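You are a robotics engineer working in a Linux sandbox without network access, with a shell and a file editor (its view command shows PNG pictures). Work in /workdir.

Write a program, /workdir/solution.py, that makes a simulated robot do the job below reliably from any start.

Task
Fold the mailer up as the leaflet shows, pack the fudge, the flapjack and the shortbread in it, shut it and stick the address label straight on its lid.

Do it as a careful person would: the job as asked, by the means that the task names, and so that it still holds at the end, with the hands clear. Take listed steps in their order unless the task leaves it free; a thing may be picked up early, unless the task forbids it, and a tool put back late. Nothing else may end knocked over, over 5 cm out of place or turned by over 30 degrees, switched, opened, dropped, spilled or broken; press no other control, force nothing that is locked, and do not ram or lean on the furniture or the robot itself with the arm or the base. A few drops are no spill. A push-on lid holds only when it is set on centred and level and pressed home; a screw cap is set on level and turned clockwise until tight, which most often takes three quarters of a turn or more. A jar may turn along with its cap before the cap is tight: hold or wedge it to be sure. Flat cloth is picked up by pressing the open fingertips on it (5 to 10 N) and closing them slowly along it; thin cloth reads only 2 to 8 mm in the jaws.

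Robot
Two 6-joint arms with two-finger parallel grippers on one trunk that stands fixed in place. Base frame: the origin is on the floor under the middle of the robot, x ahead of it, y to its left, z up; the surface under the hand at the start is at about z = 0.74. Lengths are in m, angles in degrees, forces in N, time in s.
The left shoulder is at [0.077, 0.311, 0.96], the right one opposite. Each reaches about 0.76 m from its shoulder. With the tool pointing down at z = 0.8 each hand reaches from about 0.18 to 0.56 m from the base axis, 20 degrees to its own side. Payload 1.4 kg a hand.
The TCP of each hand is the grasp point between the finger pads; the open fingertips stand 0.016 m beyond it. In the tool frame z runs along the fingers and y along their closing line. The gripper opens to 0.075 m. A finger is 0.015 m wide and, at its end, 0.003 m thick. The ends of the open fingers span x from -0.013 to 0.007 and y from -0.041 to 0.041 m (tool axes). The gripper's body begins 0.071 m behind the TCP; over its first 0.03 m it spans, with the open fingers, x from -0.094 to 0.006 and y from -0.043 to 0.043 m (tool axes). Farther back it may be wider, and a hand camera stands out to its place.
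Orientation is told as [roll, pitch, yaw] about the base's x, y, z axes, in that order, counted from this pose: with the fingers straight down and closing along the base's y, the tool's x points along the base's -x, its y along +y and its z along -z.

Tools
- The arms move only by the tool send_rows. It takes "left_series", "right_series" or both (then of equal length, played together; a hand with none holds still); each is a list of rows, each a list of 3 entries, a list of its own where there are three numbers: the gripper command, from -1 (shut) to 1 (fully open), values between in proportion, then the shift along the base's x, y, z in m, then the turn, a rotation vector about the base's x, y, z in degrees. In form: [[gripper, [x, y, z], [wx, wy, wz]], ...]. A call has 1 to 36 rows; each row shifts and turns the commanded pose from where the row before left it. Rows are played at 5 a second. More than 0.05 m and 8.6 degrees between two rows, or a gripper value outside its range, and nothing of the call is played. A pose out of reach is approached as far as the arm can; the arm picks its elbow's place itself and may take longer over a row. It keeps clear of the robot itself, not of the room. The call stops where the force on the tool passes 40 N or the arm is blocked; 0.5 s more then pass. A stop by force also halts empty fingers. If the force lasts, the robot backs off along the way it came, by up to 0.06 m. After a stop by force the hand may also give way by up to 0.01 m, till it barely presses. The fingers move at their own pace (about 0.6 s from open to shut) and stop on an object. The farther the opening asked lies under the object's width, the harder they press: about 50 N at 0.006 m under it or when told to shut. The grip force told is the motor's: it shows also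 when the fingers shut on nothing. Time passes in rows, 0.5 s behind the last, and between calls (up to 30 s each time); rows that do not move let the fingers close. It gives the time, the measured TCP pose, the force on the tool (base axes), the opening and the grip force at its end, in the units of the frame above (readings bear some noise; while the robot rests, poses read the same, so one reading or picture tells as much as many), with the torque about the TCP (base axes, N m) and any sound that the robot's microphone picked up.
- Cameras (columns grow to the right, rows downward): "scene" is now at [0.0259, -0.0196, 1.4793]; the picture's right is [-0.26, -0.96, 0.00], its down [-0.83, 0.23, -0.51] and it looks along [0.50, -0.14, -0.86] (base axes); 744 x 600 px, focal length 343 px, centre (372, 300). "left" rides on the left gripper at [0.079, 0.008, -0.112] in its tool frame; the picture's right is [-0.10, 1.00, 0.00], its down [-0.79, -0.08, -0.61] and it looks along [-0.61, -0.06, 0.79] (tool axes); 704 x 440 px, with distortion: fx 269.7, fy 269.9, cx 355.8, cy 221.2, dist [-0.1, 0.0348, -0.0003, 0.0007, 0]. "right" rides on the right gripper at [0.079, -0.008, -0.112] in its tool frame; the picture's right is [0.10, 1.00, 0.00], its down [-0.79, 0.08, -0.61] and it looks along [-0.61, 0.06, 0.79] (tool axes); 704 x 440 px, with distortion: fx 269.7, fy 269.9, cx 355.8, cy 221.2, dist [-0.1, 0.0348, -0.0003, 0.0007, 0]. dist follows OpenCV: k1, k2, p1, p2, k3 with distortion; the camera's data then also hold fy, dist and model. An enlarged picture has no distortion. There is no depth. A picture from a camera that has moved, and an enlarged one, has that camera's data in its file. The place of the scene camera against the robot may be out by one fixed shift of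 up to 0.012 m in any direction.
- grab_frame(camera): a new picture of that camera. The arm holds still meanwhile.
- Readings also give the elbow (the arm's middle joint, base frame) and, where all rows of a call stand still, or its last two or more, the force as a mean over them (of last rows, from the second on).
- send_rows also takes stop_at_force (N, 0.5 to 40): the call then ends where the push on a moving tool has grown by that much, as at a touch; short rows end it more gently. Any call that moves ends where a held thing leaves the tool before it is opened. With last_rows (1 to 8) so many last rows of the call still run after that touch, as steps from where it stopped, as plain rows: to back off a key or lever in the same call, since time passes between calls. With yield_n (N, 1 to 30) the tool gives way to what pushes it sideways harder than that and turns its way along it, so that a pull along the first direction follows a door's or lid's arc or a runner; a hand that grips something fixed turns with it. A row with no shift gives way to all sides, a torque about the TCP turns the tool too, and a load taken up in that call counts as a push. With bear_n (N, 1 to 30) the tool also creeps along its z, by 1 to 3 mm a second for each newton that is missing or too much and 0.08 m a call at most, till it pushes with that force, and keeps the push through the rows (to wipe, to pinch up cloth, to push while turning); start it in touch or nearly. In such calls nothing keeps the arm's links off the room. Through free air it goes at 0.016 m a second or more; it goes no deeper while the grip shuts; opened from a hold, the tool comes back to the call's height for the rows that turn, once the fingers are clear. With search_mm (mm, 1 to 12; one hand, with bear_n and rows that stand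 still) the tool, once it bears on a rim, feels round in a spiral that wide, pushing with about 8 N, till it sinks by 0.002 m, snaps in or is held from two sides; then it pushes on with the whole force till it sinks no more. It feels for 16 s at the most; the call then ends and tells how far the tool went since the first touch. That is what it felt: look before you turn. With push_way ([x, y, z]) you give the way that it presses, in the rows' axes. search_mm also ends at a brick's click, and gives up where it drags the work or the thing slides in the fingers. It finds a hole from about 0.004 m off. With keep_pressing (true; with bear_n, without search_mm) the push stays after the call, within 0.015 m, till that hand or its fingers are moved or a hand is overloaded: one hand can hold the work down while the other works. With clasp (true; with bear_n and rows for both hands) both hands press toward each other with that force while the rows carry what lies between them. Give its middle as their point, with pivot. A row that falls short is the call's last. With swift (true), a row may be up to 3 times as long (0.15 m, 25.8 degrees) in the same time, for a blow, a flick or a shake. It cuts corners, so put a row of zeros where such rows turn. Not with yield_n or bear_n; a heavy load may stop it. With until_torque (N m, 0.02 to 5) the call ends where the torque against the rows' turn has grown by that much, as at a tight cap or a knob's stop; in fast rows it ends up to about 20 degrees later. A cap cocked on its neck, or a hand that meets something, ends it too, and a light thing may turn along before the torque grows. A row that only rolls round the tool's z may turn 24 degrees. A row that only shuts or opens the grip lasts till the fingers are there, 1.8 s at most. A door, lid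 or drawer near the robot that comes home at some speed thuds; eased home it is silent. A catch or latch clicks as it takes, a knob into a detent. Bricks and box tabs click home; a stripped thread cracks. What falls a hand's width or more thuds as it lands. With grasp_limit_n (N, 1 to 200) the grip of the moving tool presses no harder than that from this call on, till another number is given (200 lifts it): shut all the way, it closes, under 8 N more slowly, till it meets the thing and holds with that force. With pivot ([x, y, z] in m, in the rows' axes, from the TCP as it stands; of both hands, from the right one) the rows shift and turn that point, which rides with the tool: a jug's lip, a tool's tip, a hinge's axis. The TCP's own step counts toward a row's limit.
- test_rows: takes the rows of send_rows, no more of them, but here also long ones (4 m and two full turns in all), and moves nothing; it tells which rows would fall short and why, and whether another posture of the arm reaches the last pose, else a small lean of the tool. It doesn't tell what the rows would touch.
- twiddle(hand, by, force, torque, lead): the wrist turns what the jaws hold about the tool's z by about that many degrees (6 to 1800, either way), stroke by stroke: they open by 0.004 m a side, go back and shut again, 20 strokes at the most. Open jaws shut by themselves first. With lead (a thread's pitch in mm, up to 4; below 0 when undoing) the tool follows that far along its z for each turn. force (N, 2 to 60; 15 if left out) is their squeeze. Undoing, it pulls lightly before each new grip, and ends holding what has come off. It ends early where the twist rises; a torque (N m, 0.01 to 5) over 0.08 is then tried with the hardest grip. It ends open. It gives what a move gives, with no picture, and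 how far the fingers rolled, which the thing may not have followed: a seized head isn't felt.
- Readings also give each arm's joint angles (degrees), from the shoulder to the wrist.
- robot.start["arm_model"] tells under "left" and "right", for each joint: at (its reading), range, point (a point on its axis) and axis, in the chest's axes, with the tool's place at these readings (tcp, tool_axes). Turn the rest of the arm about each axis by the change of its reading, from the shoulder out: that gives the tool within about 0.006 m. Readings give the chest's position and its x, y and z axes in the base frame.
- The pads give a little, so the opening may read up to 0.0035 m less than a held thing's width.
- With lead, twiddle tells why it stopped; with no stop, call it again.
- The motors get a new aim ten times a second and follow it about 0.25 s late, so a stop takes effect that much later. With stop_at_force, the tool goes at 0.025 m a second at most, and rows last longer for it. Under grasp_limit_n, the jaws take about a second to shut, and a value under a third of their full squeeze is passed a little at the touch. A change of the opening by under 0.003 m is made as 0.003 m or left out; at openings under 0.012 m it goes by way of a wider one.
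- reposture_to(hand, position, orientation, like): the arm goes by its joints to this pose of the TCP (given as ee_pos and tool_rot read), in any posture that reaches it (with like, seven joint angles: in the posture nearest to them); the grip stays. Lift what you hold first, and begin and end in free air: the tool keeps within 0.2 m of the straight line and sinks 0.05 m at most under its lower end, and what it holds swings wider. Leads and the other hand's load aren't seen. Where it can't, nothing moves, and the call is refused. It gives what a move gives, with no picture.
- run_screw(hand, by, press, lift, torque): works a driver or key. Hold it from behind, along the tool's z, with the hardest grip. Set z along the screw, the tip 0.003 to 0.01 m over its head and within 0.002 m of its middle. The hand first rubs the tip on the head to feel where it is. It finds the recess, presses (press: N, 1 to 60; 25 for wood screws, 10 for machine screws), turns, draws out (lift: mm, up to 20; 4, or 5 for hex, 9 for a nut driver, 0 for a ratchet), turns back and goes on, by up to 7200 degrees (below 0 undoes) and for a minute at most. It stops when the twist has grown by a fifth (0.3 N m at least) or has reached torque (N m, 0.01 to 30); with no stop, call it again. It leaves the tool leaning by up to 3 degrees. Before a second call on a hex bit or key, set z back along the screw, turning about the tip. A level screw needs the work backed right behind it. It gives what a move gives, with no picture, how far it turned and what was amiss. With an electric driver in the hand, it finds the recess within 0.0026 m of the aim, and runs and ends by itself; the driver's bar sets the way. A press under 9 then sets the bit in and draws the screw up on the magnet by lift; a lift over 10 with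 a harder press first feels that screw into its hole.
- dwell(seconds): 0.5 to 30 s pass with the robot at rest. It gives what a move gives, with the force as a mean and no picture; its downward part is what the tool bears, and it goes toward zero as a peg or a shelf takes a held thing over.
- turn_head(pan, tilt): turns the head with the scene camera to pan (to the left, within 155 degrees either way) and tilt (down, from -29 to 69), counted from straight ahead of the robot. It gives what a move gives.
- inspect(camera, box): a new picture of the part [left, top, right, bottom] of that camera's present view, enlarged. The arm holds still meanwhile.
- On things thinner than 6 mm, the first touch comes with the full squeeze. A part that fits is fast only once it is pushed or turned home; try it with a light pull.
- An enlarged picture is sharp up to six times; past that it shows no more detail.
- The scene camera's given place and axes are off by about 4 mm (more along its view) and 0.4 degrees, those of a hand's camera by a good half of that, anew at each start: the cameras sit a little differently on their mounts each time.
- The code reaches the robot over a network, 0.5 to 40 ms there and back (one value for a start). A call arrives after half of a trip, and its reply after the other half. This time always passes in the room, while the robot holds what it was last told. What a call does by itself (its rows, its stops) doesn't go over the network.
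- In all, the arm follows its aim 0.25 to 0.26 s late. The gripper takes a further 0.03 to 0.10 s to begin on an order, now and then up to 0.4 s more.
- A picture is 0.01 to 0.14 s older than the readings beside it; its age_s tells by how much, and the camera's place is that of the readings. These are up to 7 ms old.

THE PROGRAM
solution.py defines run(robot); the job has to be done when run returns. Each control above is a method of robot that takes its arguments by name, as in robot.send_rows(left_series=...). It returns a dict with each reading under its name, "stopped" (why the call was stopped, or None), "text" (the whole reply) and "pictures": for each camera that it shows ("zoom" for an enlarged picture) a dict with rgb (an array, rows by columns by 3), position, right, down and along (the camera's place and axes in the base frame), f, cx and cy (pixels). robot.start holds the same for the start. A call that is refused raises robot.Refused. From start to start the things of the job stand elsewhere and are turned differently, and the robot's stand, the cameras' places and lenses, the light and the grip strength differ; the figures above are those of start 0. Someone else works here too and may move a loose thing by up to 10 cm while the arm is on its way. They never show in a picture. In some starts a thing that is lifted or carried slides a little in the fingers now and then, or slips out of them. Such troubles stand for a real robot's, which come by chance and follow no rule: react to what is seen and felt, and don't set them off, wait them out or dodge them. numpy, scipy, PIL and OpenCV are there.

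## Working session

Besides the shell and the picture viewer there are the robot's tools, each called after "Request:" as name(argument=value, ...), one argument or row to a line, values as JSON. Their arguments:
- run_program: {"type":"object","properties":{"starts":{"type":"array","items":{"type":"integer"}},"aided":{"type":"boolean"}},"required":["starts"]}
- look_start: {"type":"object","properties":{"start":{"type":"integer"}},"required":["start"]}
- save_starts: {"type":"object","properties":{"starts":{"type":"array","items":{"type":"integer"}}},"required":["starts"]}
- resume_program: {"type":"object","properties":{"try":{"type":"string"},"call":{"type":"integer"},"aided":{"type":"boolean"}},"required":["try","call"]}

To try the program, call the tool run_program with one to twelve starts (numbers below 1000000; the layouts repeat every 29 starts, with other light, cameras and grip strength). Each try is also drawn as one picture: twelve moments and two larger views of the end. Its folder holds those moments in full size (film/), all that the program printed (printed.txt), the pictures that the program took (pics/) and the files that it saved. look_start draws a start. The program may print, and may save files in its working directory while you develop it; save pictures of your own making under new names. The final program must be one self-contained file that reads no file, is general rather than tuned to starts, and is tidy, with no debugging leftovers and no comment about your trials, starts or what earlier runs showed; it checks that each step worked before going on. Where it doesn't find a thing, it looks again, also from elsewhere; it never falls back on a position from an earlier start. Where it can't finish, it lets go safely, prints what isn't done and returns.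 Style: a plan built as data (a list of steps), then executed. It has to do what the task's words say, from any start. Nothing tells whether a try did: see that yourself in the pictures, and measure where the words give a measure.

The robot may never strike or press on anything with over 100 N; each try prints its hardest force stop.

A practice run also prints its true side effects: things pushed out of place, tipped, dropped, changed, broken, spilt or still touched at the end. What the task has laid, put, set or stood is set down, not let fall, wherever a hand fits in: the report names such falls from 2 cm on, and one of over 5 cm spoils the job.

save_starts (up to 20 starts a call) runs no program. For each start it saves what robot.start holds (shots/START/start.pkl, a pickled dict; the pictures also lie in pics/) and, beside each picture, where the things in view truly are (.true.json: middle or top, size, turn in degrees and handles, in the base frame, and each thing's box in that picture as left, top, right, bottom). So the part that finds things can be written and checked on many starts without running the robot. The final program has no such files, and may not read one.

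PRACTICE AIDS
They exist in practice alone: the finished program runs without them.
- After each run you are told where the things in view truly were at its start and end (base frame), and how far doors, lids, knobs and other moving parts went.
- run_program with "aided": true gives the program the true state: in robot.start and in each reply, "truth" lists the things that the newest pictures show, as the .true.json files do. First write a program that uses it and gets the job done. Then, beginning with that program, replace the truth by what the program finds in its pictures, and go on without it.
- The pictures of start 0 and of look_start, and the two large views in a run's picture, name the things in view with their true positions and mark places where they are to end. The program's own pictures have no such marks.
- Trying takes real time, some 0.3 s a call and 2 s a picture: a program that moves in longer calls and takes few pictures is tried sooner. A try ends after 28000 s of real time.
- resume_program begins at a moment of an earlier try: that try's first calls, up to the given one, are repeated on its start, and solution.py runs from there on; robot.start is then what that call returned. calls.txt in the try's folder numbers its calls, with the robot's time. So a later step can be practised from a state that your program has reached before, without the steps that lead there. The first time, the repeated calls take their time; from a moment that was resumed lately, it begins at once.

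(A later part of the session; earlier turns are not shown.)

```bash
cd /workdir; cat src/c_rig.py
```

```text
class Frame:
    """The frame of a panel of the mailer: as the mailer's own while all lies flat, and folded along with the panel."""

    def __init__(self, box, panel='base'):
        self.R, middle = (each[NAMES.index(panel)] for each in place_panels(box))
        self.origin = middle - self.R[:, 2] * CARD / 2

    def out(self, aim):
        return aim._replace(point=self.origin + self.R @ aim.point, R=self.R @ aim.R, force=self.R @ aim.force)

    def into(self, aim):
        return aim._replace(point=(aim.point - self.origin) @ self.R, R=self.R.T @ aim.R, force=aim.force @ self.R)


def frame_at(x, y, yaw=-90):
    return Frame(dict(FLAT, x=x, y=y, yaw=yaw))


def ramp(a, b):
    """The rows over which a push is built up, so that the hand touches gently."""
    return (min(norm(b.force), 9) - norm(a.force)) / 2.3


def clearance(points, blocks):
    """How near these points, with z counted from the table, come to those blocks."""
    least = np.inf
    for middle, way, size in blocks:
        beside = abs((points - middle) @ np.c_[way, cross(Z, way)]) - size[:2] / 2
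        least = min(least, np.maximum(beside.max(1), points[:, 2] - size[2]).min())
    return least


ROOM = frame_at(0, 0)
Block = namedtuple('Block', 'middle way size')      # a thing that stands on the table; its size along its way, across it and up
# Hand poses for calibration: distance ahead, distance aside, height, lean aside, lean ahead, roll.
LOOKOUTS = ((410, 110, 145, 40, 10, 235), (340, 155, 125, 35, -20, 215), (420, 130, 130, -10, -10, 190),
            (385, 185, 130, 40, 10, 100), (310, 150, 145, 10, -25, 65))


class Rig:
    """Moves the hands and keeps track of the mailer."""

    def __init__(self, robot):
        self.robot = robot
        self.arm = {hand: Arm(hand, robot.start) for hand in SIDE}
        self.box, self.overview, self.scene_shift = None, None, np.zeros(6)
        self.grips, self.blocks, self.rolled, self.clicks = {}, [], [], 0

    @property
    def frame(self):
        return Frame(dict(self.box, z=0, roll=0, pitch=0))

    def on(self, panel, aim, **changes):
        """An aim at the flat blank, carried along with that panel."""
        return self.frame.into(Frame(dict(self.box, **changes), panel).out(aim))

    def aim(self, hand):
        return self.frame.into(self.arm[hand].aim)

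    def now(self, hand, at=None):
        return self.frame.into(self.arm[hand].now(at))

    def ease(self, hand, aims, frame=None):
        frame = frame or self.frame
        return min(self.arm[hand].ease(frame.out(aim)) for aim in aims)

    def outline(self):
        """Points on the mailer's edges, in its own frame."""
        Rs, ts = place_panels(dict(self.box, x=0, y=0, yaw=0))
        return (np.einsum('nij,nj->ni', Rs[EDGE_PANEL], EDGE_POINT) + ts[EDGE_PANEL] - TABLE * Z)[::2]

    def room(self, points, x, y, yaw=-90):
        """How near these points of the mailer's frame come to the other things, with the mailer at that place."""
        return clearance(points @ spin(Z, yaw).T + V(x, y, 0), self.blocks)

    def lane(self, x, wish, points=()):
        """The y near the wished one that leaves room for the mailer and for those points of its frame."""
        points = np.array([*self.outline(), *points])
        return float(min(range(-144, 164, 4), key=lambda y: 12 * max(0, 16 - self.room(points, x, y)) + abs(y - wish)))

    def waypoint(self, start, end):
        """A place (x, y, yaw) between two others by which the mailer best passes the other things."""
        points = self.outline()

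        def cost(via):
            places = [a + u * (b - a) for a, b in ((start, via), (via, end)) for u in (.33, .67, 1)]
            return sum(max(0, 8 - self.room(points, *place)) ** 2 for place in places) + norm(via - (start + end) / 2)

        vias = [start + (end - start) * V(.5, .5, turned) + V(ahead, aside, 0)
                for ahead in (0, -25, 25) for aside in (0, -20, 20, -45, 45) for turned in (.5, .15, .85)]
        return min((via for via in vias if via[0] >= min(start[0], end[0], 320)), key=cost)

    def take(self, reply):
        for arm in self.arm.values():
            arm.take(reply)
        self.clicks += str(reply.get('heard')).count('click')
        return reply

    def move(self, paths, frame=None, step=35, turn=7, rest=0, **options):
        """Leads each hand through its aims, both in time with each other; step and turn are the most for one row."""
        frame = frame or self.frame
        aims = {hand: [self.arm[hand].aim] for hand in paths}
        for k in range(max(map(len, paths.values()))):
            legs = {hand: (aims[hand][-1], frame.out(path[min(k, len(path) - 1)])) for hand, path in paths.items()}
            count = int(np.ceil(max(max(norm(b.point - a.about(b.at).point) / step, norm(wof(b.R @ a.R.T)) / turn, ramp(a, b), .1) for a, b in legs.values())))
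            for hand, (a, b) in legs.items():
                aims[hand] += [self.arm[hand].between(a, b, (j + 1) / count) for j in range(count)]
        queue = [dict(zip(aims, now)) for now in zip(*aims.values())][1:]
        queue += queue[-1:] * rest
        while queue:
            rows, done = self.rows(queue)
            reply = self.take(self.robot.send_rows(**{hand + '_series': [row[hand] for row in rows] for hand in queue[0]}, **options))
            stop = reply['stopped'] or ('out of reach' in reply['text'] and 'out of reach')
            if stop:
                row = re.search(r'row (\d+)', reply['text'])
                done = done[:int(row.group(1)) if row else 1]
            for hand, arm in self.arm.items():
                arm.aim = queue[done[-1]].get(hand, arm.aim)
                if stop:
                    arm.rebase()
                elif hand in queue[0]:
                    arm.told = arm.order(arm.aim)
            queue = queue[done[-1] + 1:]
            short = re.findall(r'short by ([\d.]+) m and ([\d.]+) deg', reply['text'])
            slight = stop == 'out of reach' and short and (np.array(short, float) < (.008, 7)).all()
            if stop and not slight and 'left the tool' not in stop:
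                for arm in self.arm.values():
                    arm.relax()
                raise Trouble('the arm was stopped: ' + stop)
        if any(not self.arm[hand].aim.width and not 1 < self.arm[hand].width < 6 for hand in self.grips):
            raise Trouble('the mailer is not in the jaws')

    def rows(self, queue):
        """The rows of one call that lead through the first aims of the queue, and the aim that each row leads to."""
        told, rows, done = {hand: self.arm[hand].told for hand in queue[0]}, [], []
        for k, aims in enumerate(queue):
            goal = {hand: self.arm[hand].order(aim) for hand, aim in aims.items()}
            steps = {hand: (goal[hand][0] - told[hand][0], wof(goal[hand][1] @ told[hand][1].T)) for hand in aims}
            parts = int(max(max(norm(shift) / 49, norm(swing) / 8.5) for shift, swing in steps.values())) + 1
            if len(rows) + parts > 36:
                break
            rows += [{hand: [float(np.clip(aims[hand].width / OPEN * 2 - 1, -1, 1)), (shift / parts / 1e3).tolist(), (swing / parts).tolist()]
                      for hand, (shift, swing) in steps.items()}] * parts
            done += [k] * parts
            told = goal
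        return rows, done

    def settle(self, *hands, within=1.5):
        """Takes out what the hands hang short of their aims."""
        for _ in range(3):
            off = [hand for hand in hands if norm(self.arm[hand].miss() * V(1, 1, 1, 2, 2, 2)) > within]
            if not off:
                return
            for hand in off:
                self.arm[hand].retrim()
            self.move({hand: [ROOM.into(self.arm[hand].aim)] for hand in off}, ROOM, rest=1)

    def forget_trim(self, *hands):
        for hand in hands:
            self.arm[hand].trim = np.zeros(6)

    def insist(self, hand, way, within=3, most=8, slacken=True):
        """Pushes harder, or less hard, along that way till the hand is level with its aim."""
        extra = 0
        for _ in range(4):
            short = (self.aim(hand).point - self.now(hand).point) @ way
            more = np.clip(extra + short * (.25 + .25 * way[2] ** 2), -most * slacken, most) - extra
            if abs(short) < within or abs(more) < .3:
                break
            extra, aims = extra + more, {each: [self.aim(each)] for each in SIDE}
            try:
                self.move({hand: [self.aim(hand)._replace(force=self.aim(hand).force + more * way)]}, rest=1)
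            except Trouble:
                return self.move(aims, rest=1)

    def check_card(self, what, *hands):
        """Makes sure that these hands have shut on card, and hard. Jaws that have stalled on it squeeze once a force is named."""
        weak = [hand for hand in hands if self.arm[hand].squeeze < 25]
        for limit in (20, 40, 200) if weak else ():
            self.move({hand: [self.aim(hand)] for hand in weak}, rest=2, grasp_limit_n=limit)
        if not all(1 < self.arm[hand].width < 5 and self.arm[hand].squeeze > 25 for hand in hands):
            raise Trouble(f'{what} is not firmly in the jaws')

    def attach(self, hand, panel):
        """Notes where the jaws have shut on an upright panel, and that the panel now lies between them."""
        held = Frame(self.box, panel)
        normal, now = held.R[:, 2] * V(1, 1, 0), self.arm[hand].now()
        self.shift(normal * (held.into(now).point[2] - CARD / 2) / (normal @ normal) @ self.frame.R)
        self.grips[hand] = panel, Frame(self.box, panel).into(now._replace(R=self.arm[hand].aim.R))

    def carry(self, hand, **changes):
        return self.on(*self.grips[hand], **changes)

    def shift(self, by):
        self.box['x'], self.box['y'] = (self.frame.origin + self.frame.R @ by)[:2]

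    def park(self, *hands):
        hands = hands or SIDE
        self.forget_trim(*hands)
        self.move({hand: [Aim(V(SIDE[hand] * 360, 290, 210), axes(-Z, V(SIDE[hand], -1, 0)))] for hand in hands}, ROOM)
        for hand in hands:
            if self.arm[hand].adrift:
                self.anchor(hand)

    def anchor(self, hand):
        """Tells the motors their pose outright, which clears what stops have added to the shifts."""
        arm, (p, R) = self.arm[hand], self.arm[hand].told
        turn = Rotation.from_matrix(R @ UPRIGHT).as_euler('xyz', degrees=True)
        with suppress(self.robot.Refused):
            self.take(self.robot.reposture_to(hand=hand, position=(p / 1e3).tolist(), orientation=turn.tolist(), like=arm.joints))
            arm.adrift = False

    def stand_aside(self, *hands):
        self.forget_trim(*hands)
        self.move({hand: [Aim(V(SIDE[hand] * 500, 210, 230), axes(-Z, V(SIDE[hand], -1, 0)))] for hand in hands}, ROOM)

    def withdraw(self, hand, wider):
        """Opens the jaws by that much, and takes the hand out of the work along its fingers."""
        arm = self.arm[hand]
        arm.relax()
        free = ROOM.into(arm.aim)._replace(width=max(arm.aim.width, min(arm.width + wider, OPEN)))
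        out = free.moved(-70 * free.R[:, 2])
        for path in ([free] * 4, [out], [out.moved((210 - out.point[2]) * Z)]) * int(free.point[2] < 190):
            try:
                self.move({hand: path}, ROOM, step=20)
            except Trouble:
                with suppress(Trouble):
                    self.move({hand: [ROOM.into(arm.aim).moved(V(0, 20 * np.sign(450 - arm.aim.point[0]), 20))]}, ROOM)

    # ------------------------------------------------------------ looking
    def scene(self):
        self.overview = self.robot.grab_frame(camera='scene')['pictures']['scene']
        view = View(self.overview)
        view.move(self.scene_shift)
        return view

    def zoom(self, centre, radius):
        """An enlarged scene picture round that place of the base frame."""
        wide = View(self.overview)
        u, v = wide.project(centre)
        half = min(wide.f[0] * radius / ((centre - wide.eye) @ wide.R[2]), 290)
        u, v = np.clip(u, half * 1.24, wide.rgb.shape[1] - half * 1.24), np.clip(v, half, wide.rgb.shape[0] - half)
        view = View(self.robot.inspect(camera='scene', box=[int(u - half * 1.24), int(v - half), int(u + half * 1.24), int(v + half)])['pictures']['zoom'])
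        view.move(self.scene_shift)
        return view

    def hand_view(self, hand, corrected=True):
        view, arm = View(self.robot.grab_frame(camera=hand)['pictures'][hand]), self.arm[hand]
        if corrected:
            (p, R), now = arm.read, arm.now(np.zeros(3))
            view.eye = now.point + now.R @ ((view.eye - p) @ R + arm.mount[:3])
            view.R = view.R @ R @ Rw(arm.mount[3:]).T @ now.R.T
        return view

    def find_blank(self, **slack):
        box = {**FLAT, **(self.box or {}), **search_blank(self.scene())}
        view = self.zoom(Frame(box).out(Aim(V(0, 80, 0), np.eye(3))).point, 290)
        box, shift, share, _ = fit(view, box, dict(x=20, y=20, yaw=4, **slack), (12, 8, 5, 3, 1.5, 1.2))
        if share < .45:
            raise Trouble('the flat mailer is not to be seen')
        self.box, self.scene_shift = box, self.scene_shift + shift
        return share

    def look(self, guesses=({},), **slack):
        """Brings the mailer's place and the named angles up to date from the scene camera, by the guess that fits best."""
        def best(places):
            view = self.zoom(Frame(places[0]).out(Aim(V(0, 40, 70), np.eye(3))).point, 250)
            return ranked(view, [dict(place, **guess) for place in places for guess in guesses], {'x': 10, 'y': 10, 'yaw': 3, **slack}, (12, 8, 5, 3, 1.5, 1.2))[0]

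        box, share = best([self.box])
        if share < .52 and not self.grips:
            moved, better = best(self.places_round(dict(self.box, **guesses[0])))
            box, share = (moved, better) if better > share + .06 else (box, share)
        self.box = box
        return share

    def places_round(self, box):
        """The likeliest places of the mailer all round the one where it was."""
        view = self.zoom(self.frame.origin + self.frame.R @ V(0, 40, 70), 330)
        places = [dict(box, x=box['x'] + ahead, y=box['y'] + aside, yaw=box['yaw'] + turn)
                  for ahead in range(-105, 106, 35) for aside in range(-105, 106, 35) for turn in (-14, 0, 14)]
        return [place for place, _ in ranked(view, places, dict(x=25, y=25, yaw=8), (16, 10, 6, 3))[:4]]

    def look_down(self, hand, guesses=({},), **slack):
        """As look, but with the hand's camera, if that sees enough."""
        box, share = ranked(self.hand_view(hand), [dict(self.box, **guess) for guess in guesses], {'x': 6, 'y': 6, 'yaw': 2, **slack}, (16, 10, 6, 3, 1.5, 1.2))[0]
        if share > .38:
            self.box = box

    def search(self, what, hand, finder, centre, radius):
        """Looks for a thing with the scene camera, and then from above with that hand's."""
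        found = finder(self.scene(), centre, radius)
        found = found and finder(self.zoom(found.middle, 130), found.middle, 110)
        for ahead, aside in ((0, 0), (-90, 60), (40, -110)):
            if not found:
                self.move({hand: [Aim(V(-centre[1] + SIDE[hand] * aside, 400 + ahead, 200), spin(X, 10) @ axes(-Z, -Y), OPEN)]}, ROOM, rest=1)
                found = finder(self.hand_view(hand), centre, radius)
        if not found:
            raise Trouble(f'the {what} is not to be seen')
        return found

    def wait(self, seconds):
        self.take(self.robot.dwell(seconds=seconds))

    def calibrate(self):
        """Learns each joint's reading error, and where the cameras sit, from hand pictures of the flat mailer."""
        weights, lines, values = V(1, 1, 1, 5, 5, 5), [], []
        centre = V(self.box['x'], self.box['y'], TABLE)
        for ahead, aside, height, lean, pitch, roll in LOOKOUTS:
            self.move({hand: [Aim(V(s * aside - .7 * self.box['y'], ahead, height),
                                  spin(Y, s * lean) @ spin(X, -pitch) @ axes(-Z, V(s * sin(roll), cos(roll), 0)), at=np.zeros(3))]
                       for hand, s in SIDE.items()}, ROOM, rest=1)
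            for k, hand in enumerate(SIDE):
                view, (p, R) = self.hand_view(hand, False), self.arm[hand].read
                _, shift, share, doubt = fit(view, self.box, dict(ex=10, ey=10, ez=8, wx=4, wy=4, wz=4), (24, 16, 10, 10, 6, 6, 3, 3, 1.5, 1.2))
                if share > .42 and max(doubt.values()) < 2.5:
                    line = np.zeros((6, 27))
                    line[:, 12 * k:12 * k + 12] = np.c_[jacobian(hand, p, R, view.eye), np.kron(np.eye(2), R)]
                    line[:, 24:] = -np.c_[np.r_[X, 0, 0, 0], np.r_[Y, 0, 0, 0], np.r_[cross(Z, view.eye - centre) * np.pi / 180, Z]]
                    lines.append(line * weights[:, None])
                    values.append(shift * weights)
        A, b = np.array(lines), np.array(values)
        spread = np.r_[np.tile([.6, .6, .6, 3, 3, 3, 2.5, 2.5, 2.5, .25, .25, .25], 2), 10, 10, .4]
        if min(A[:, 0, 0].astype(bool).sum(), A[:, 0, 12].astype(bool).sum()) < 4:
            raise Trouble('the hand cameras did not see the mailer')
        x = np.linalg.solve(np.einsum('nij,nik->jk', A, A) + np.diag(spread ** -2.), np.einsum('nij,ni->j', A, b))
        if np.sqrt(np.mean((A @ x - b) ** 2)) > 1.6:
            raise Trouble('the hand pictures do not agree')
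        for k, arm in enumerate(self.arm.values()):
            arm.offsets, arm.mount = x[12 * k:12 * k + 6], x[12 * k + 6:12 * k + 12]
            arm.aim = arm.now()
        eye = View(self.overview).eye + self.scene_shift[:3]
        self.scene_shift += np.r_[V(*x[24:26], 0) + cross(Z, eye - centre) * np.radians(x[26]), 0, 0, x[26]]
        self.box.update(x=self.box['x'] + x[24], y=self.box['y'] + x[25], yaw=self.box['yaw'] + x[26])
```

```bash
cd /workdir; cat src/a_arm.py; cat src/dev.py | head -120
```

```text
"""Folds a roll-end mailer, packs three sweets in it, shuts it and labels it.

Lengths are in mm, angles in degrees, forces in N. The mailer's own frame has its origin under the
middle of its base, X to the right, Y toward the lid and Z up.
"""
import copy
import re
from collections import namedtuple
from contextlib import suppress

import cv2
import numpy as np
from scipy.spatial.transform import Rotation

X, Y, Z = np.eye(3)
SIDE = {'left': -1, 'right': 1}
OTHER = {'left': 'right', 'right': 'left'}


class Trouble(Exception):
    """A step did not work."""


def V(*values):
    return np.array(values, float)


def sin(degrees):
    return np.sin(np.radians(degrees))


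def cos(degrees):
    return np.cos(np.radians(degrees))


def atan(y, x):
    return np.degrees(np.arctan2(y, x))


def norm(v):
    return float(np.linalg.norm(v))


def unit(v):
    return np.asarray(v, float) / norm(v)


def cross(a, b):
    return V(a[1] * b[2] - a[2] * b[1], a[2] * b[0] - a[0] * b[2], a[0] * b[1] - a[1] * b[0])


def spin(axis, degrees):
    k = np.array([[0, -axis[2], axis[1]], [axis[2], 0, -axis[0]], [-axis[1], axis[0], 0]])
    return np.eye(3) + sin(degrees) * k + (1 - cos(degrees)) * k @ k


def Rw(vector):
    return Rotation.from_rotvec(vector, degrees=True).as_matrix()


def wof(R):
    return Rotation.from_matrix(R).as_rotvec(degrees=True)


def axes(z, x):
    """Tool axes with the fingers along z and the hand's camera toward x."""
    z = unit(z)
    x = unit(x - z * (x @ z))
    return np.c_[x, cross(z, x), z]


# ---------------------------------------------------------------- the arms
UPPER_ARM, FOREARM, WRIST, HAND, HAND_OFFSET = 264, 252.2, 73.9, 166.1, 44.7
JOINT_RANGE = np.array([[-148, 173], [-88, 118], [2, 175], [-87, 87], [3, 177], [-117, 117]])
SERVO = V(80, 80, 80, 20, 10, 10) * 1e3 * np.pi / 180      # N mm for each degree of lag
GEARS = V(40, 40, 40, 2.5, 2.5, 2.5) * 1e3                 # N mm for each degree that the motors do not read
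STRETCH = 14                                               # this near its full reach the arm is not where it reads
TRUNK = V(164, 869)                                        # the hands keep ahead of this x or above this z
UPRIGHT = np.diag([-1., 1, -1])                            # the tool's axes where its readings are zero
TIP = V(-2, 0, 16)
OPEN = 75


def arm_shape(hand, p, R):
    """Joint angles, spare reach, and a point and an axis for each joint, with the TCP at p."""
    s, z = SIDE[hand], R[:, 2]
    root, knuckle = V(60, -300 * s, 960), p - z * HAND - R[:, 0] * HAND_OFFSET
    pan = atan(knuckle[1] - root[1], knuckle[0] - root[0])
    ahead, left = V(cos(pan), sin(pan), 0), V(-sin(pan), cos(pan), 0)
    u = unit(z - left * (z @ left))
    shoulder, wrist = root + 20 * ahead, knuckle - u * WRIST
    r, height = (wrist - shoulder) @ ahead, wrist[2] - shoulder[2]
    spare = UPPER_ARM + FOREARM - np.hypot(r, height)
    span = min(np.hypot(r, height), UPPER_ARM + FOREARM - 1e-3)
    rise = atan(height, r) + np.degrees(np.arccos(np.clip((UPPER_ARM ** 2 + span ** 2 - FOREARM ** 2) / (2 * UPPER_ARM * span), -1, 1)))
    elbow = shoulder + UPPER_ARM * (ahead * cos(rise) + Z * sin(rise))
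    dip = atan(elbow[2] - wrist[2], (wrist - elbow) @ ahead)
    k = cross(u, left)
    joints = V(s * pan, 90 - rise, 13.8 + rise + dip, atan(-u[2], u @ ahead) - dip - 13.76,
               90 - s * np.degrees(np.arcsin(np.clip(z @ left, -1, 1))), s * atan(R[:, 0] @ cross(k, z), -R[:, 0] @ k))
    return joints, spare, np.array([root, shoulder, elbow, wrist, knuckle, knuckle]), np.array([Z, left, left, left, k, z])


def jacobian(hand, p, R, point):
    """Shift of the point and turn of the tool for a degree of each joint."""
    _, _, points, directions = arm_shape(hand, p, R)
    return np.r_[np.cross(directions, point - points).T * np.pi / 180, directions.T]


def bent(hand, p, R, change):
    """The pose after each joint has turned by so many degrees."""
    _, _, points, directions = arm_shape(hand, p, R)
    for point, direction, angle in reversed(list(zip(points, directions, change))):
        turn = spin(direction, angle)
        p, R = point + turn @ (p - point), turn @ R
    return p, R


class Aim(namedtuple('Aim', 'point R width at force', defaults=(0, TIP, np.zeros(3)))):
    """The tool's point `at` is to lie at `point`, with axes R and that opening, and to push with `force`."""

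    def tcp(self):
        return self.point - self.R @ self.at

    def about(self, at):
        return self._replace(point=self.tcp() + self.R @ at, at=at)

    def moved(self, by, **changes):
        return self._replace(point=self.point + by, **changes)

    def toward(self, other, u):
        start = self.about(other.at)
        return Aim(start.point + u * (other.point - start.point), Rw(u * wof(other.R @ self.R.T)) @ self.R,
                   self.width + u * (other.width - self.width), other.at, self.force + u * (other.force - self.force))


class Arm:
    """Keeps apart where a hand truly is, what its motors read and what they are told."""

    def __init__(self, hand, reading):
        self.hand = hand
        self.offsets, self.mount, self.trim = np.zeros(6), np.zeros(6), np.zeros(6)
        self.aim = Aim(np.zeros(3), np.eye(3), reading[hand + '_gripper_width'] * 1e3)
        self.take(reading)
        self.rebase()
        self.relax()

    def take(self, reading):
        turn = Rotation.from_euler('xyz', reading[self.hand + '_tool_rot'], degrees=True).as_matrix()
        self.read = np.array(reading[self.hand + '_ee_pos']) * 1e3, turn @ UPRIGHT
        self.width = reading[self.hand + '_gripper_width'] * 1e3
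        self.squeeze = reading[self.hand + '_grasp_force']
        self.force = np.array(reading[self.hand + '_force'])
        self.joints = list(reading[self.hand + '_joint angles'])

    def rebase(self):
        """After a stop the motors are told about what they read."""
        self.told, self.adrift = self.read, True

    def relax(self):
        self.aim, self.trim = self.now()._replace(force=np.zeros(3)), np.zeros(6)

    def torques(self, aim):
        return jacobian(self.hand, aim.tcp(), aim.R, aim.point)[:3].T @ aim.force * 180 / np.pi

    def now(self, at=None):
        """Where the hand truly is."""
        at = self.aim.at if at is None else at
        load = self.torques(self.aim) / GEARS if self.aim.force.any() else 0
        p, R = bent(self.hand, *self.read, self.offsets - load)
        return self.aim._replace(point=p + R @ at, R=R, at=at)

    def order(self, aim):
        """The pose to tell the motors, so that the hand truly meets the aim and pushes as it says; the wrist may give up a few degrees."""
        s = SIDE[self.hand]
        p, R = bent(self.hand, aim.tcp(), aim.R, self.trim - self.offsets + self.torques(aim) * (1 / SERVO + 1 / GEARS))
        for _ in range(3):
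            joints = arm_shape(self.hand, p, R)[0]
            over = np.clip(np.clip(joints, *JOINT_RANGE.T) - joints, -4, 4) * V(0, 0, 0, 1, -s, s)
            if over.any():
                eased = bent(self.hand, p, R, over)[1]
                p, R = p + (R - eased) @ aim.at, eased
        return p, R

    def ease(self, aim):
        """How far the aim lies inside the arm's reach, its joints' ranges and the room that the trunk leaves it; roughly in degrees."""
        (p, R), s = self.order(aim), SIDE[self.hand]
        told, spare, _, _ = arm_shape(self.hand, p, R)
        joints = np.array([told, arm_shape(self.hand, aim.tcp(), aim.R)[0] - self.offsets * V(s, 1, 1, 1, -s, s)] if aim.force.any() else told)
        half = max(43, aim.width / 2 + 32)
        hull = p + np.array([(x, y, z) for x, y, z in ((-94, half, -71), (6, half, -71), (-94, 43, -101), (107, 16, -118)) for y in (y, -y)]) @ R.T
        return min((spare - STRETCH) / 2, (joints - JOINT_RANGE[:, 0]).min(), (JOINT_RANGE[:, 1] - joints).min(), (hull[:, ::2] - TRUNK).max(1).min() / 1.5)

    def between(self, a, b, u):
        """The aim part of the way from a to b. Wide turns go as the joints would, which keeps the wrist in its range."""
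        aim, s = a.toward(b, u), SIDE[self.hand]
        if u < 1 and norm(wof(b.R @ a.R.T)) > 35:
            change = arm_shape(self.hand, b.tcp(), b.R)[0] - arm_shape(self.hand, a.tcp(), a.R)[0]
            return aim._replace(R=bent(self.hand, a.tcp(), a.R, u * change * V(s, 1, 1, 1, -s, s))[1])
        return aim

    def miss(self):
        now = self.now()
        return np.r_[self.aim.point - now.point, wof(self.aim.R @ now.R.T)]

    def retrim(self):
        J = jacobian(self.hand, self.aim.tcp(), self.aim.R, self.aim.point) * V(1, 1, 1, 3, 3, 3)[:, None]
        self.trim = np.clip(self.trim + .8 * np.linalg.solve(J.T @ J + .2 * np.eye(6), J.T @ (self.miss() * V(1, 1, 1, 3, 3, 3))), -4, 4)


import json, pickle, base64, traceback, time
np.set_printoptions(precision=1, suppress=True, linewidth=220)
LOG = open('log.txt', 'a')
def log(*a): print(*a, file=LOG, flush=True)
TN={'front':'front wall','back':'back wall','lid':'lid','flap':'tuck flap'}
for S_,s_ in(('R','right'),('L','left')):
    for a_,b_ in(('fear','front ear'),('bear','back ear'),('wing','lid wing'),('outer','outer wall'),('top','wall top'),('inner','inner wall')): TN[a_+S_]=s_+' '+b_
TR={'mailer '+v:k for k,v in TN.items()}
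class Spy:
    def __init__(s, robot, n=0): s.r, s.n, s.start, s.Refused, s.T, s.last, s.said = robot, n, robot.start, robot.Refused, {}, None, ''
    def __getattr__(s, name):
        def call(**k):
            r = s.last = getattr(s.r, name)(**k); s.n += 1
            s.seen = r.get('truth') or []
            for x in s.seen: s.T[x['name']] = x
            if 'clock' in r: s.clock = r['clock']
            if 'click' in r.get('text','') or 'thud' in r.get('text',''): log(s.n,'  SOUND',[l for l in r['text'].split('\n') if 'click' in l or 'thud' in l],[k for k in r if 'ound' in k or 'hear' in k])
            if r.get('stopped'): log(s.n, '  STOP', r['stopped'][:70])
            return r
        return call
    def truth(s):
        o = []
        for x in s.seen:
            if x['name'] == 'mailer': o.append('M(%d %d %d|%g t%g)' % (*(np.array(x['centre']) * 1e3 - [0, 0, 741]).round(), x['yaw'], x['tilt']))
            elif x['name'] in TINTS and 'mailer' in s.T:
                m = s.T['mailer']; v = (np.array(x['centre']) - m['centre']) * 1e3 @ spin(Z, m['yaw'])
                if norm(v) < 150: o.append('%s(%.0f %.0f %.0f|%.0f t%g)' % (x['name'][:3], *v, (x['yaw'] - m['yaw']) % 180 - 90, x.get('tilt', 0)))
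            elif x['name'] == 'address label': o.append('LAB(%d %d %d|%g t%g)' % (*(np.array(x['centre']) * 1e3).round(), x['yaw'], x['tilt']) + str(x.get('foot_top_z')))
            elif 'now' in x and abs(x['now']) > 1.5: o.append('%s=%.0f' % (TR.get(x['name'], x['name']), x['now']))
        d = {x['name']: x for x in s.seen}
        if 'mailer back wall' not in d and 'mailer lid' in d and 'mailer' in d and abs(d['mailer lid']['now']) < 8:
            m = d['mailer']; v = (np.array(d['mailer lid']['centre']) - m['centre']) * 1e3
            o.append('back~%.0f' % atan(v[2], v @ spin(Z, m['yaw']) @ Y - BACK))
        return ' '.join(o)
def brief(b): return '(%.1f %.1f|%.1f) ' % (b['x'], b['y'], b['yaw']) + ' '.join('%s=%.0f' % (k, b[k]) for k in FLAT if abs(b[k]) > 1.5)
_fit = fit
def fit(view, box, slack, *a, **k):
    r = _fit(view, box, slack, *a, **k)
    if 'ex' not in slack and slack.get('yaw') != 8 and not QUIET: log('   fit', brief(r[0]), 'q%.2f' % r[2], ' '.join('%s~%.1f' % kv for kv in r[3].items() if kv[1] > 1.5))
    return r
class Dev(Job):
    quiet = False
    def move(s, paths, *a, **k):
        import sys
        f = sys._getframe(1); s.robot.r.tag = tag = '%s:%d' % (f.f_code.co_name, f.f_lineno)
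        try: return Job.move(s, paths, *a, **k)
        finally:
            r = s.robot.last; M = s.frame.R if s.box else np.eye(3)
            extra = [l[:160] for l in r['text'].split('\n') if l and not l.startswith(('left_', 'right_', 'chest', 'head', 'stopped', 'clock', 'left joints', 'right joints'))]
            o = []
            for h in paths:
                a = s.arm[h]; m = -a.miss()
                o.append(f"{h[0]} {m[:3] @ M}{m[3:] @ M} F{(a.force @ M).round().astype(int)} w{a.width:.1f}/{r[h + '_grasp_force']:.0f}")
                if LAG: o.append('lag%s' % np.round(arm_shape(h, *a.told)[0] - arm_shape(h, *a.read)[0], 2).tolist() + str(arm_shape(h, *a.read)[0].round().astype(int)))
            if tag.split(':')[0] not in ('park', 'calibrate') or extra or LAG: log(s.robot.n, '%.0fs' % r['clock'], tag, *o, *extra, s.robot.truth())
            if f.f_code.co_name in PEEK and s.box:
                cam = PEEK[f.f_code.co_name]
                if cam == 'scene': Job.zoom(s, s.frame.origin + s.frame.R @ V(0, 20, 40), 200)
                else: s.robot.grab_frame(camera=cam if cam in SIDE else list(paths)[0])
    def zoom(s, *a):
        v = Job.zoom(s, *a); log(s.robot.n, '  zoom', s.robot.truth()); return v
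    def packed(s, name):
        v = share_inside(s.zoom(s.frame.origin, 190), name, s.frame); log('   inside', name, '%.2f' % v); return v > .3
    def label_in_jaws(s):
        r = Job.label_in_jaws(s); log('   in jaws', V(*r)); return r
    def wait(s, t): Job.wait(s, t); log(s.robot.n, 'wait', t, s.robot.truth())
    def calibrate(s):
        Job.calibrate(s)
        log('cal', *[(a.offsets, a.mount) for a in s.arm.values()], s.scene_shift, brief(s.box))
    def save(s, name):
        d = {k: v for k, v in s.__dict__.items() if k not in ('robot', 'arm', 'overview')}
        d['arm'] = {h: dict(a.__dict__, aim=tuple(a.aim)) for h, a in s.arm.items()}
        d['grips'] = {h: (p, tuple(a)) for h, (p, a) in s.grips.items()}
        d['blocks'] = [tuple(b) for b in s.blocks]
        d['overview'] = {k: v for k, v in s.overview.items() if k != 'rgb'}
        pickle.dump((s.robot.n, d), open('state_%s.pkl' % name, 'wb')); log('== saved', name, 'at call', s.robot.n, '%.0fs' % s.robot.clock, s.robot.truth())
    def load(s, blob):
        s.robot.n, d = pickle.loads(base64.b64decode(blob))
        for h, a in d.pop('arm').items(): s.arm[h].__dict__.update(a, aim=Aim(*a['aim']))
        s.rolled = [h for h in SIDE if d['box']['outer' + 'LR'[SIDE[h] > 0]] > 80]
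        s.__dict__.update(d); s.blocks = [Block(*b) for b in s.blocks]; s.box = dict(FLAT, **s.box); s.grips = {h: (p, Aim(*a)) for h, (p, a) in s.grips.items()}; s.overview['rgb'] = np.zeros((600, 744, 3), np.uint8)
LAG = QUIET = False
PEEK = {}
LAST = 99
for _n in ('find_sweet', 'find_label'):
    def _w(f, n):
        def g(*a):
            r = f(*a); log('   ', n, a[1] if n == 'find_sweet' else '', r and (r.middle, round(float(atan(r.way[1], r.way[0]))), round(float(r.misfit), 1))); return r
        return g
    globals()[_n] = _w(globals()[_n], _n)
def steps(g, first):
    for k, (what, step, *details) in enumerate(PLAN):
        if not first <= k <= LAST: continue
        def spied(job, *d):
            try: step(job, *d)
            except Exception as e: log('!! step', k, what, [(f.name, f.lineno) for f in traceback.extract_tb(e.__traceback__)][1:], repr(e)[:200]); raise
        if not attempt(g, what, spied, *details): return log('GAVE UP at', k)
        g.save('%02d' % k)
def run(robot):
    g = DEV(Spy(robot))
    try:
        if STATE: g.load(STATE)
        main(g)
    except Exception:
        import sys; e = sys.exc_info(); log('EXC', [(f.name, f.lineno) for f in traceback.extract_tb(e[2])], repr(e[1])); print(repr(e[1]))
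def main(g): steps(g, FIRST)
DEV = Dev
def _b(s):
    r = Job.bracketed(s); log('   bracketed %.0f %.0f' % r, 'ff', s.aim('right').force); return r
Dev.bracketed = _b
```

```bash
cd /workdir; ./lz 116_start235 '/saved 12/,/saved 14/' 170 | head -90
```

```text
== saved 12 at call 216 399s M(378 -52 0|-89) fud(36 -3 10|-1) 
 inside flapjack 0.00
 find_sweet flapjack (([396.3, 345.4, 756. ]), 68, 1.6)
 find_sweet flapjack (([396.1, 345.2, 756. ]), 68, 1.2)
 find_sweet fudge None
 find_sweet shortbread (([476.2, 311. , 756. ]), 72, 1.1)
222 407s hover_over_sweet:1351 l [ 0.7 -0.1 1.3] F[0 0 1] w72.0/0 M(378 -52 0|-89) fud(36 -3 10|-1) 
 find_sweet flapjack (([396.2, 343.8, 756. ]), 64, 3.0)
224 408s pick:1364 l [0.8 0.6 1.4] F[2 1 5] w72.0/0 M(378 -52 0|-89) fud(36 -3 10|-1) 
226 411s pick:1366 l [-1.1 2.2 13. ] F[ 1 -3 12] w72.2/0 M(378 -52 0|-89) fud(36 -3 10|-1) 
227 412s pick:1371 l [-1.4 -2.6 -2.6] F[1 1 0] w72.0/0 M(378 -52 0|-89) fud(36 -3 10|-1) 
228 415s pick:1372 l [-0.2 -1.6 -2.4] F[1 0 0] w48.1/15 M(378 -52 0|-89) fud(36 -3 10|-1) 
229 STOP stopped in row 1 (left hand): the held thing left the tool; the comman
229 416s pick:1375 l [-0.5 -1.7 -2.8] F[1 1 0] w38.3/0 M(378 -52 0|-89) fud(36 -3 10|-1) 
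!! step 13 pack the flapjack [('pack', 1399), ('pick', 1376), ('check_held', 1385)] Trouble('the flapjack is not firmly in the jaws')
 fit (374.1 -53.0|-89.6) lid=-2 q0.71 
 inside flapjack 0.00
 find_sweet flapjack (([396.5, 343.4, 756. ]), 65, 1.5)
 find_sweet flapjack (([396.8, 343.4, 756. ]), 64, 1.1)
 find_sweet fudge None
 find_sweet shortbread (([476.1, 311. , 756. ]), 71, 1.0)
243 433s hover_over_sweet:1351 l [-0.3 0.3 2.6] F[-1 0 0] w72.0/0 M(378 -52 0|-89) fud(36 -3 10|-1) 
 find_sweet flapjack (([395.5, 343.6, 756. ]), 64, 2.3)
245 434s pick:1364 l [-1.2 1.1 2.5] F[ 1 -3 2] w72.0/0 M(378 -52 0|-89) fud(36 -3 10|-1) 
248 438s pick:1366 l [-0.1 0.2 12.8] F[ 1 -4 14] w72.0/0 M(378 -52 0|-89) fud(36 -3 10|-1) 
249 439s pick:1371 l [ 1.1 -2.2 -4. ] F[-1 -2 2] w72.0/0 M(378 -52 0|-89) fud(36 -3 10|-1) 
250 442s pick:1372 l [ 1.7 -1.7 -3.8] F[ 0 -1 -1] w47.7/14 M(378 -52 0|-89) fud(36 -3 10|-1) 
251 442s pick:1375 l [ 1.1 -4.6 -6.1] F[ 0 -1 -4] w47.7/15 M(378 -52 0|-89) fud(36 -3 10|-1) 
252 STOP stopped in row 7 (left hand): the held thing left the tool; the comman
253 446s pack:1402 l [-0.8 -1.8 -3.1] F[-6 -4 0] w6.1/0 M(378 -52 0|-89) fud(36 -3 10|-1) 
!! step 13 pack the flapjack [('pack', 1403), ('check_held', 1385)] Trouble('the flapjack is not firmly in the jaws')
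 fit (374.1 -53.0|-89.6) lid=-2 q0.71 
 inside flapjack 0.00
 find_sweet flapjack (([375.2, 270.2, 756. ]), 36, 1.3)
 find_sweet flapjack (([375.6, 270.8, 756. ]), 36, 1.0)
 find_sweet fudge None
 find_sweet shortbread (([476.1, 311.2, 756. ]), 71, 1.0)
267 461s hover_over_sweet:1351 l [ 1.3 -0.6 1. ] F[-1 1 2] w72.0/0 M(378 -52 0|-89) fud(36 -3 10|-1) 
 find_sweet flapjack (([375. , 271.9, 756. ]), 36, 1.8)
269 462s pick:1364 l [0.7 2.6 1.5] F[ 0 -2 2] w72.0/0 M(378 -52 0|-89) fud(36 -3 10|-1) 
271 465s pick:1366 l [-0.5 -0. 12.3] F[ 2 -5 16] w72.0/0 M(378 -52 0|-89) fud(36 -3 10|-1) 
272 466s pick:1371 l [-1.5 -4.8 -2.6] F[-2 -3 1] w72.0/0 M(378 -52 0|-89) fud(36 -3 10|-1) 
273 469s pick:1372 l [ 0.1 -3.5 -2.3] F[0 0 0] w48.1/10 M(378 -52 0|-89) fud(36 -3 10|-1) 
274 469s pick:1375 l [-0.4 -6. -5. ] F[ 0 1 -4] w48.1/10 M(378 -52 0|-89) fud(36 -3 10|-1) 
275 471s pack:1402 l [-2.8 -4.7 -3.7] F[2 1 2] w47.9/8 M(378 -52 0|-89) fud(36 -3 10|-1) 
!! step 13 pack the flapjack [('pack', 1403), ('check_held', 1385)] Trouble('the flapjack is not firmly in the jaws')
276 473s recover:915 l [ 0.1 -1.5 2.1] F[-1 1 5] w47.9/8 M(378 -52 0|-89) fud(36 -3 10|-1) 
 fit (374.1 -53.0|-89.6) lid=-2 q0.72 
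 inside flapjack 0.00
 find_sweet flapjack (([346.2, 175. , 756. ]), 178, 1.2)
 find_sweet flapjack (([345.9, 174.6, 756. ]), 180, 1.0)
 find_sweet fudge None
 find_sweet shortbread None
288 487s hover_over_sweet:1351 l [1.4 1.7 2.1] F[0 2 4] w71.6/0 M(378 -52 0|-89) fud(36 -3 10|-1) 
 find_sweet flapjack (([341.5, 176.3, 756. ]), 2, 3.2)
290 488s pick:1364 l [1.5 1. 2.8] F[ 1 -2 2] w71.6/0 M(378 -52 0|-89) fud(36 -3 10|-1) 
292 491s pick:1366 l [-0.8 1. 5.4] F[ 1 -5 11] w71.6/0 M(378 -52 0|-89) fud(36 -3 10|-1) 
293 492s pick:1371 l [-1.4 -0.3 -1.8] F[ 0 -1 2] w71.6/0 M(378 -52 0|-89) fud(36 -3 10|-1) 
294 495s pick:1372 l [-0.7 0.5 -1.7] F[1 1 1] w47.7/15 M(378 -52 0|-89) fud(36 -3 10|-1) 
295 496s pick:1375 l [-3.9 -4. -5.7] F[ 2 3 -4] w47.7/15 M(378 -52 0|-89) fud(36 -3 10|-1) 
296 497s pack:1402 l [-3.1 -2.1 -3.1] F[-2 -3 0] w47.7/15 M(378 -52 0|-89) fud(36 -3 10|-1) 
 fit (374.1 -53.0|-89.5) lid=-2 q0.72 
298 499s pack:1408 l [-0.5 -2. -1.6] F[1 0 4] w47.7/14 M(378 -52 0|-89) fud(36 -3 10|-1) fla(-34 3 33|-1) 
302 504s pack:1411 l [-0.8 1.4 3.2] F[-2 -1 3] w47.7/14 M(378 -52 0|-89) fud(36 -3 10|-1) fla(-35 6 10|-1) 
303 505s pack:1412 l [-0.3 2.4 1.5] F[1 0 0] w54.7/0 M(378 -52 0|-89) fud(36 -3 10|-1) fla(-35 6 10|-1) 
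304 506s pack:1413 l [-1.7 0.7 -3.3] F[ 0 0 -3] w54.7/0 M(378 -52 0|-89) fud(36 -3 10|-1) fla(-35 6 10|-1) 
305 508s leave_box:1436 l [-0.7 1.1 0.6] F[0 2 0] w54.7/0 M(378 -52 0|-89) fud(36 -3 10|-1) fla(-35 6 10|-1) 
 inside flapjack 0.55
== saved 13 at call 306 508s M(378 -52 0|-89) fud(36 -3 10|-1) fla(-35 6 10|-1) 
307 511s spread:1422 l [ 3.7 -0.2 1.6] F[-10 -5 1] w0.0/0 M(378 -52 0|-89) fud(36 -3 10|-1) fla(-35 6 10|-1) 
311 516s spread:1424 l [-2.1 -0.4 2.5] F[-1 0 2] w0.0/0 M(378 -52 0|-89) fud(36 -3 10|-1) fla(-35 6 10|-1) 
312 518s spread:1427 l [-1.6 0.5 2.4] F[-1 -1 1] w46.1/0 M(378 -52 0|-89) fud(52 -2 10|1) fla(-54 8 10|-3) 
313 519s spread:1430 l [-5.6 -2.2 -7.1] F[-2 0 -2] w43.0/0 M(378 -52 0|-89) fud(52 -2 10|1) fla(-54 8 10|-3) 
314 521s leave_box:1436 l [-2.5 -1. -2.6] F[7 4 1] w43.0/0 M(378 -52 0|-89) fud(52 -2 10|1) fla(-54 8 10|-3) 
== saved 14 at call 314 521s M(378 -52 0|-89) fud(52 -2 10|1) fla(-54 8 10|-3) 
```

```bash
cd /workdir; for s in 255; do ./lz 116_start$s '/saved 12/,/saved 14/' 190 | grep -v find_sweet | head -70; done
```

```text
== saved 12 at call 226 407s M(381 -47 0|-90) fud(35 1 10|0) 
 inside flapjack 0.00
232 414s hover_over_sweet:1351 l [0.9 1.6 1.4] F[0 1 1] w72.5/0 M(381 -47 0|-90) fud(35 1 10|0) 
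234 415s pick:1364 l [-0.6 1.1 2.6] F[0 0 5] w72.5/0 M(381 -47 0|-90) fud(35 1 10|0) 
238 419s pick:1366 l [ 0.9 1.3 12.3] F[ 0 -5 9] w72.5/0 M(381 -47 0|-90) fud(35 1 10|0) 
239 420s pick:1371 l [ 0.8 -3.8 -2.7] F[-1 0 0] w72.5/0 M(381 -47 0|-90) fud(35 1 10|0) 
240 423s pick:1372 l [ 0.6 -0.9 -1.9] F[0 2 0] w47.7/13 M(381 -47 0|-90) fud(35 1 10|0) 
241 424s pick:1375 l [ 0.3 -2.4 -2.8] F[ 0 0 -5] w47.7/12 M(381 -47 0|-90) fud(35 1 10|0) 
242 427s pack:1402 l [-1.2 -2.1 -1.9] F[-1 0 -1] w47.7/13 M(381 -47 0|-90) fud(35 1 10|0) 
 fit (376.5 -48.3|-90.0) lid=-2 q0.76 
244 STOP stopped in row 6 (left hand): the held thing left the tool; the comman
245 431s pack:1408 l [2.2 0.5 1.6] F[ 7 3 -2] w0.0/45 M(381 -47 0|-90) fud(35 1 10|0) 
246 433s leave_box:1436 l [-0.2 -0.5 -1.1] F[6 6 0] w0.0/45 M(381 -47 0|-90) fud(35 1 10|0) 
 inside flapjack 0.00
!! step 13 pack the flapjack [('pack', 1416)] Trouble('the flapjack is not in the mailer')
 fit (376.5 -48.3|-90.1) lid=-2 q0.75 
 inside flapjack 0.00
261 447s hover_over_sweet:1351 l [1.1 1.9 1.3] F[ 3 6 -1] w72.3/0 M(381 -47 0|-90) fud(35 1 10|0) 
263 448s pick:1364 l [1. 0.3 1. ] F[-3 -7 2] w72.3/0 M(381 -47 0|-90) fud(35 1 10|0) 
266 STOP stopped in row 7 (left hand): the force on the tool passed its limit a
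266 452s pick:1366 l [0. 0. 0.] F[ 0 -1 0] w72.2/0 stops so far: 1, the hardest at 40 N M(381 -47 0|-90) fud(35 1 10|0) 
!! step 13 pack the flapjack [('pack', 1399), ('pick', 1366), ('move', 1802), ('move', 666)] Trouble('the arm was stopped: stopped in row 7 (left hand): the force on the tool passed its limi
 fit (376.5 -48.3|-90.1) lid=-2 q0.75 
 inside flapjack 0.00
280 467s hover_over_sweet:1351 l [-1.2 1. 2.7] F[-1 0 2] w71.8/0 stops so far: 1, the hardest at 40 N M(381 -47 0|-90) fud(35 1 10|0) 
282 468s pick:1364 l [ 2.3 -0. 2.8] F[ 1 -1 3] w71.8/0 stops so far: 1, the hardest at 40 N M(381 -47 0|-90) fud(35 1 10|0) 
285 471s pick:1366 l [0.5 1.1 6. ] F[-1 -3 10] w71.8/0 stops so far: 1, the hardest at 40 N M(381 -47 0|-90) fud(35 1 10|0) 
286 472s pick:1371 l [-2.8 -0.6 -3.7] F[1 0 0] w71.8/0 stops so far: 1, the hardest at 40 N M(381 -47 0|-90) fud(35 1 10|0) 
287 475s pick:1372 l [-2.1 0.8 -2.9] F[0 0 1] w47.7/16 stops so far: 1, the hardest at 40 N M(381 -47 0|-90) fud(35 1 10|0) 
288 476s pick:1375 l [-3.3 -2.2 -5.7] F[-1 2 -6] w47.7/16 stops so far: 1, the hardest at 40 N M(381 -47 0|-90) fud(35 1 10|0) 
289 477s pack:1402 l [-3. -2.6 -4.2] F[ 3 3 -2] w47.7/15 stops so far: 1, the hardest at 40 N M(381 -47 0|-90) fud(35 1 10|0) 
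 fit (376.4 -48.3|-90.1) lid=-2 q0.76 
291 480s pack:1408 l [-1.6 -1. -1.6] F[-1 0 4] w47.7/15 stops so far: 1, the hardest at 40 N M(381 -47 0|-90) fud(35 1 10|0) fla(-36 4 32|0) 
294 483s pack:1411 l [-0.2 2.4 3.3] F[ 1 -1 3] w47.7/16 stops so far: 1, the hardest at 40 N M(381 -47 0|-90) fud(35 1 10|0) fla(-35 7 10|-1) 
295 484s pack:1412 l [-0.3 2.5 1.4] F[-1 0 0] w54.7/0 stops so far: 1, the hardest at 40 N M(381 -47 0|-90) fud(35 1 10|0) fla(-35 7 10|-1) 
296 485s pack:1413 l [-1.1 1.2 -3.6] F[ 8 6 -3] w54.7/0 stops so far: 1, the hardest at 40 N M(381 -47 0|-90) fud(35 1 10|0) fla(-35 7 10|-1) 
297 487s leave_box:1436 l [-1. 0.8 0.2] F[7 6 0] w54.7/0 stops so far: 1, the hardest at 40 N M(381 -47 0|-90) fud(35 1 10|0) fla(-35 7 10|-1) 
 inside flapjack 0.62
== saved 13 at call 298 487s M(381 -47 0|-90) fud(35 1 10|0) fla(-35 7 10|-1) 
299 491s spread:1422 l [0.3 1.2 1.8] F[1 1 3] w0.0/0 stops so far: 1, the hardest at 40 N M(381 -47 0|-90) fud(35 1 10|0) fla(-35 7 10|-1) 
301 493s spread:1424 l [1. 2.4 1.1] F[ 0 -1 1] w0.0/0 stops so far: 1, the hardest at 40 N M(381 -47 0|-90) fud(35 1 10|0) fla(-35 7 10|-1) 
302 495s spread:1427 l [1.4 2.3 0.2] F[1 1 1] w45.9/0 stops so far: 1, the hardest at 40 N M(381 -47 0|-90) fud(55 2 10|-2) fla(-52 10 10|-4) 
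303 496s spread:1430 l [-1.8 1.3 -6.3] F[-1 -1 -2] w42.9/0 stops so far: 1, the hardest at 40 N M(381 -47 0|-90) fud(55 2 10|-2) fla(-54 9 10|-5) 
304 498s leave_box:1436 l [ 1.1 2.1 -1.1] F[ 6 5 -1] w42.9/0 stops so far: 1, the hardest at 40 N M(381 -47 0|-90) fud(55 2 10|-2) fla(-54 9 10|-5) 
== saved 14 at call 304 498s M(381 -47 0|-90) fud(55 2 10|-2) fla(-54 9 10|-5) 
```

```bash
cd /workdir; for s in 22 252 256 258; do echo "#### $s"; ./lz 116_start$s '/saved 11/,/saved 16/' 190 | grep -a -B7 '!!' | head -40; done
```

```text
#### 22
 find_sweet flapjack (([479.7, 325.9, 756. ]), 82, 0.7)
 find_sweet fudge None
 find_sweet shortbread (([393.8, 339. , 756. ]), 85, 0.6)
220 396s hover_over_sweet:1351 l [ 3.6 -2. 1.4] F[ 2 -7 -1] w72.1/0 M(372 -54 0|-90) fud(34 2 10|1) 
 find_sweet flapjack (([472. , 330.9, 756. ]), 82, 2.3)
222 397s pick:1364 l [-1.6 0.8 2.8] F[0 2 1] w72.1/0 M(372 -54 0|-90) fud(34 2 10|1) 
224 400s pick:1366 l [ 0.6 1.1 25.2] F[-2 -2 11] w71.7/0 M(372 -54 0|-90) fud(34 2 10|1) 
!! step 13 pack the flapjack [('pack', 1399), ('pick', 1369)] Trouble('the fingers have not got past the flapjack')
#### 252
 find_sweet shortbread (([548. , 367.2, 756. ]), 90, 1.3)
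 find_sweet shortbread (([547.4, 366.9, 756. ]), 90, 0.9)
 find_sweet fudge None
 find_sweet flapjack None
255 453s hover_over_sweet:1351 l [-0.6 -0.8 4.4] F[0 2 1] w72.0/0 M(372 -57 0|-91) fud(49 -0 10|-2) fla(-58 8 10|-2) 
 find_sweet shortbread (([545.8, 370.8, 756. ]), 88, 2.0)
257 456s pick:1364 l [0. 0. 0.] F[ 0 -1 1] w72.0/0 left hand out of reach, approached as far as the arm can: row 9 (row 9: joint 4 at its end (1 is at the shoulder); short by 0.003 m and 7.0
!! step 15 pack the shortbread [('pack', 1399), ('pick', 1364), ('move', 1802), ('move', 666)] Trouble('the arm was stopped: out of reach')
#### 256
 find_sweet flapjack None
288 495s hover_over_sweet:1351 l [ 1.1 -0.1 3. ] F[ 2 -2 1] w71.8/0 M(389 -47 0|-88) fud(53 -5 10|-2) fla(-54 3 10|0) 
 find_sweet shortbread (([406.2, 354.7, 756. ]), 92, 2.2)
290 496s pick:1364 l [-3. 0.1 0.1] F[0 1 2] w71.8/0 M(389 -47 0|-88) fud(53 -5 10|-2) fla(-54 3 10|0) 
292 499s pick:1366 l [-0.2 1.2 12.6] F[ 0 -3 8] w71.8/0 M(389 -47 0|-88) fud(53 -5 10|-2) fla(-54 3 10|0) 
293 500s pick:1371 l [ 1.5 -1.2 -3.6] F[-1 1 0] w71.8/0 M(389 -47 0|-88) fud(53 -5 10|-2) fla(-54 3 10|0) 
294 506s pick:1372 l [ 2.4 -0.3 -3. ] F[ 0 -1 -1] w0.0/42 M(389 -47 0|-88) fud(53 -5 10|-2) fla(-54 3 10|0) 
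!! step 15 pack the shortbread [('pack', 1399), ('pick', 1374), ('check_held', 1385)] Trouble('the shortbread is not firmly in the jaws')
#### 258
 find_sweet shortbread (([314.5, 426.7, 756. ]), 95, 0.7)
234 421s hover_over_sweet:1351 l [ 1.3 -0.6 0.5] F[-2 3 1] w71.5/0 M(385 -50 0|-89) fud(36 3 10|0) 
 find_sweet flapjack (([397.7, 432.5, 756. ]), 98, 3.0)
236 427s pick:1364 l [ 1. -0.5 -2.7] F[-4 8 -3] w71.5/0 M(385 -50 0|-89) fud(36 3 10|0) 
239 431s pick:1366 l [-0.6 2.9 14.1] F[-4 4 3] w71.7/1 M(385 -50 0|-89) fud(36 3 10|0) 
240 432s pick:1371 l [ 0.3 -1. 0.4] F[0 0 1] w71.5/0 M(385 -50 0|-89) fud(36 3 10|0) 
241 435s pick:1372 l [ 0.2 -0.2 1.6] F[-1 0 0] w49.1/8 M(385 -50 0|-89) fud(36 3 10|0) 
!! step 13 pack the flapjack [('pack', 1399), ('pick', 1374), ('check_held', 1385)] Trouble('the flapjack is not firmly in the jaws')
```

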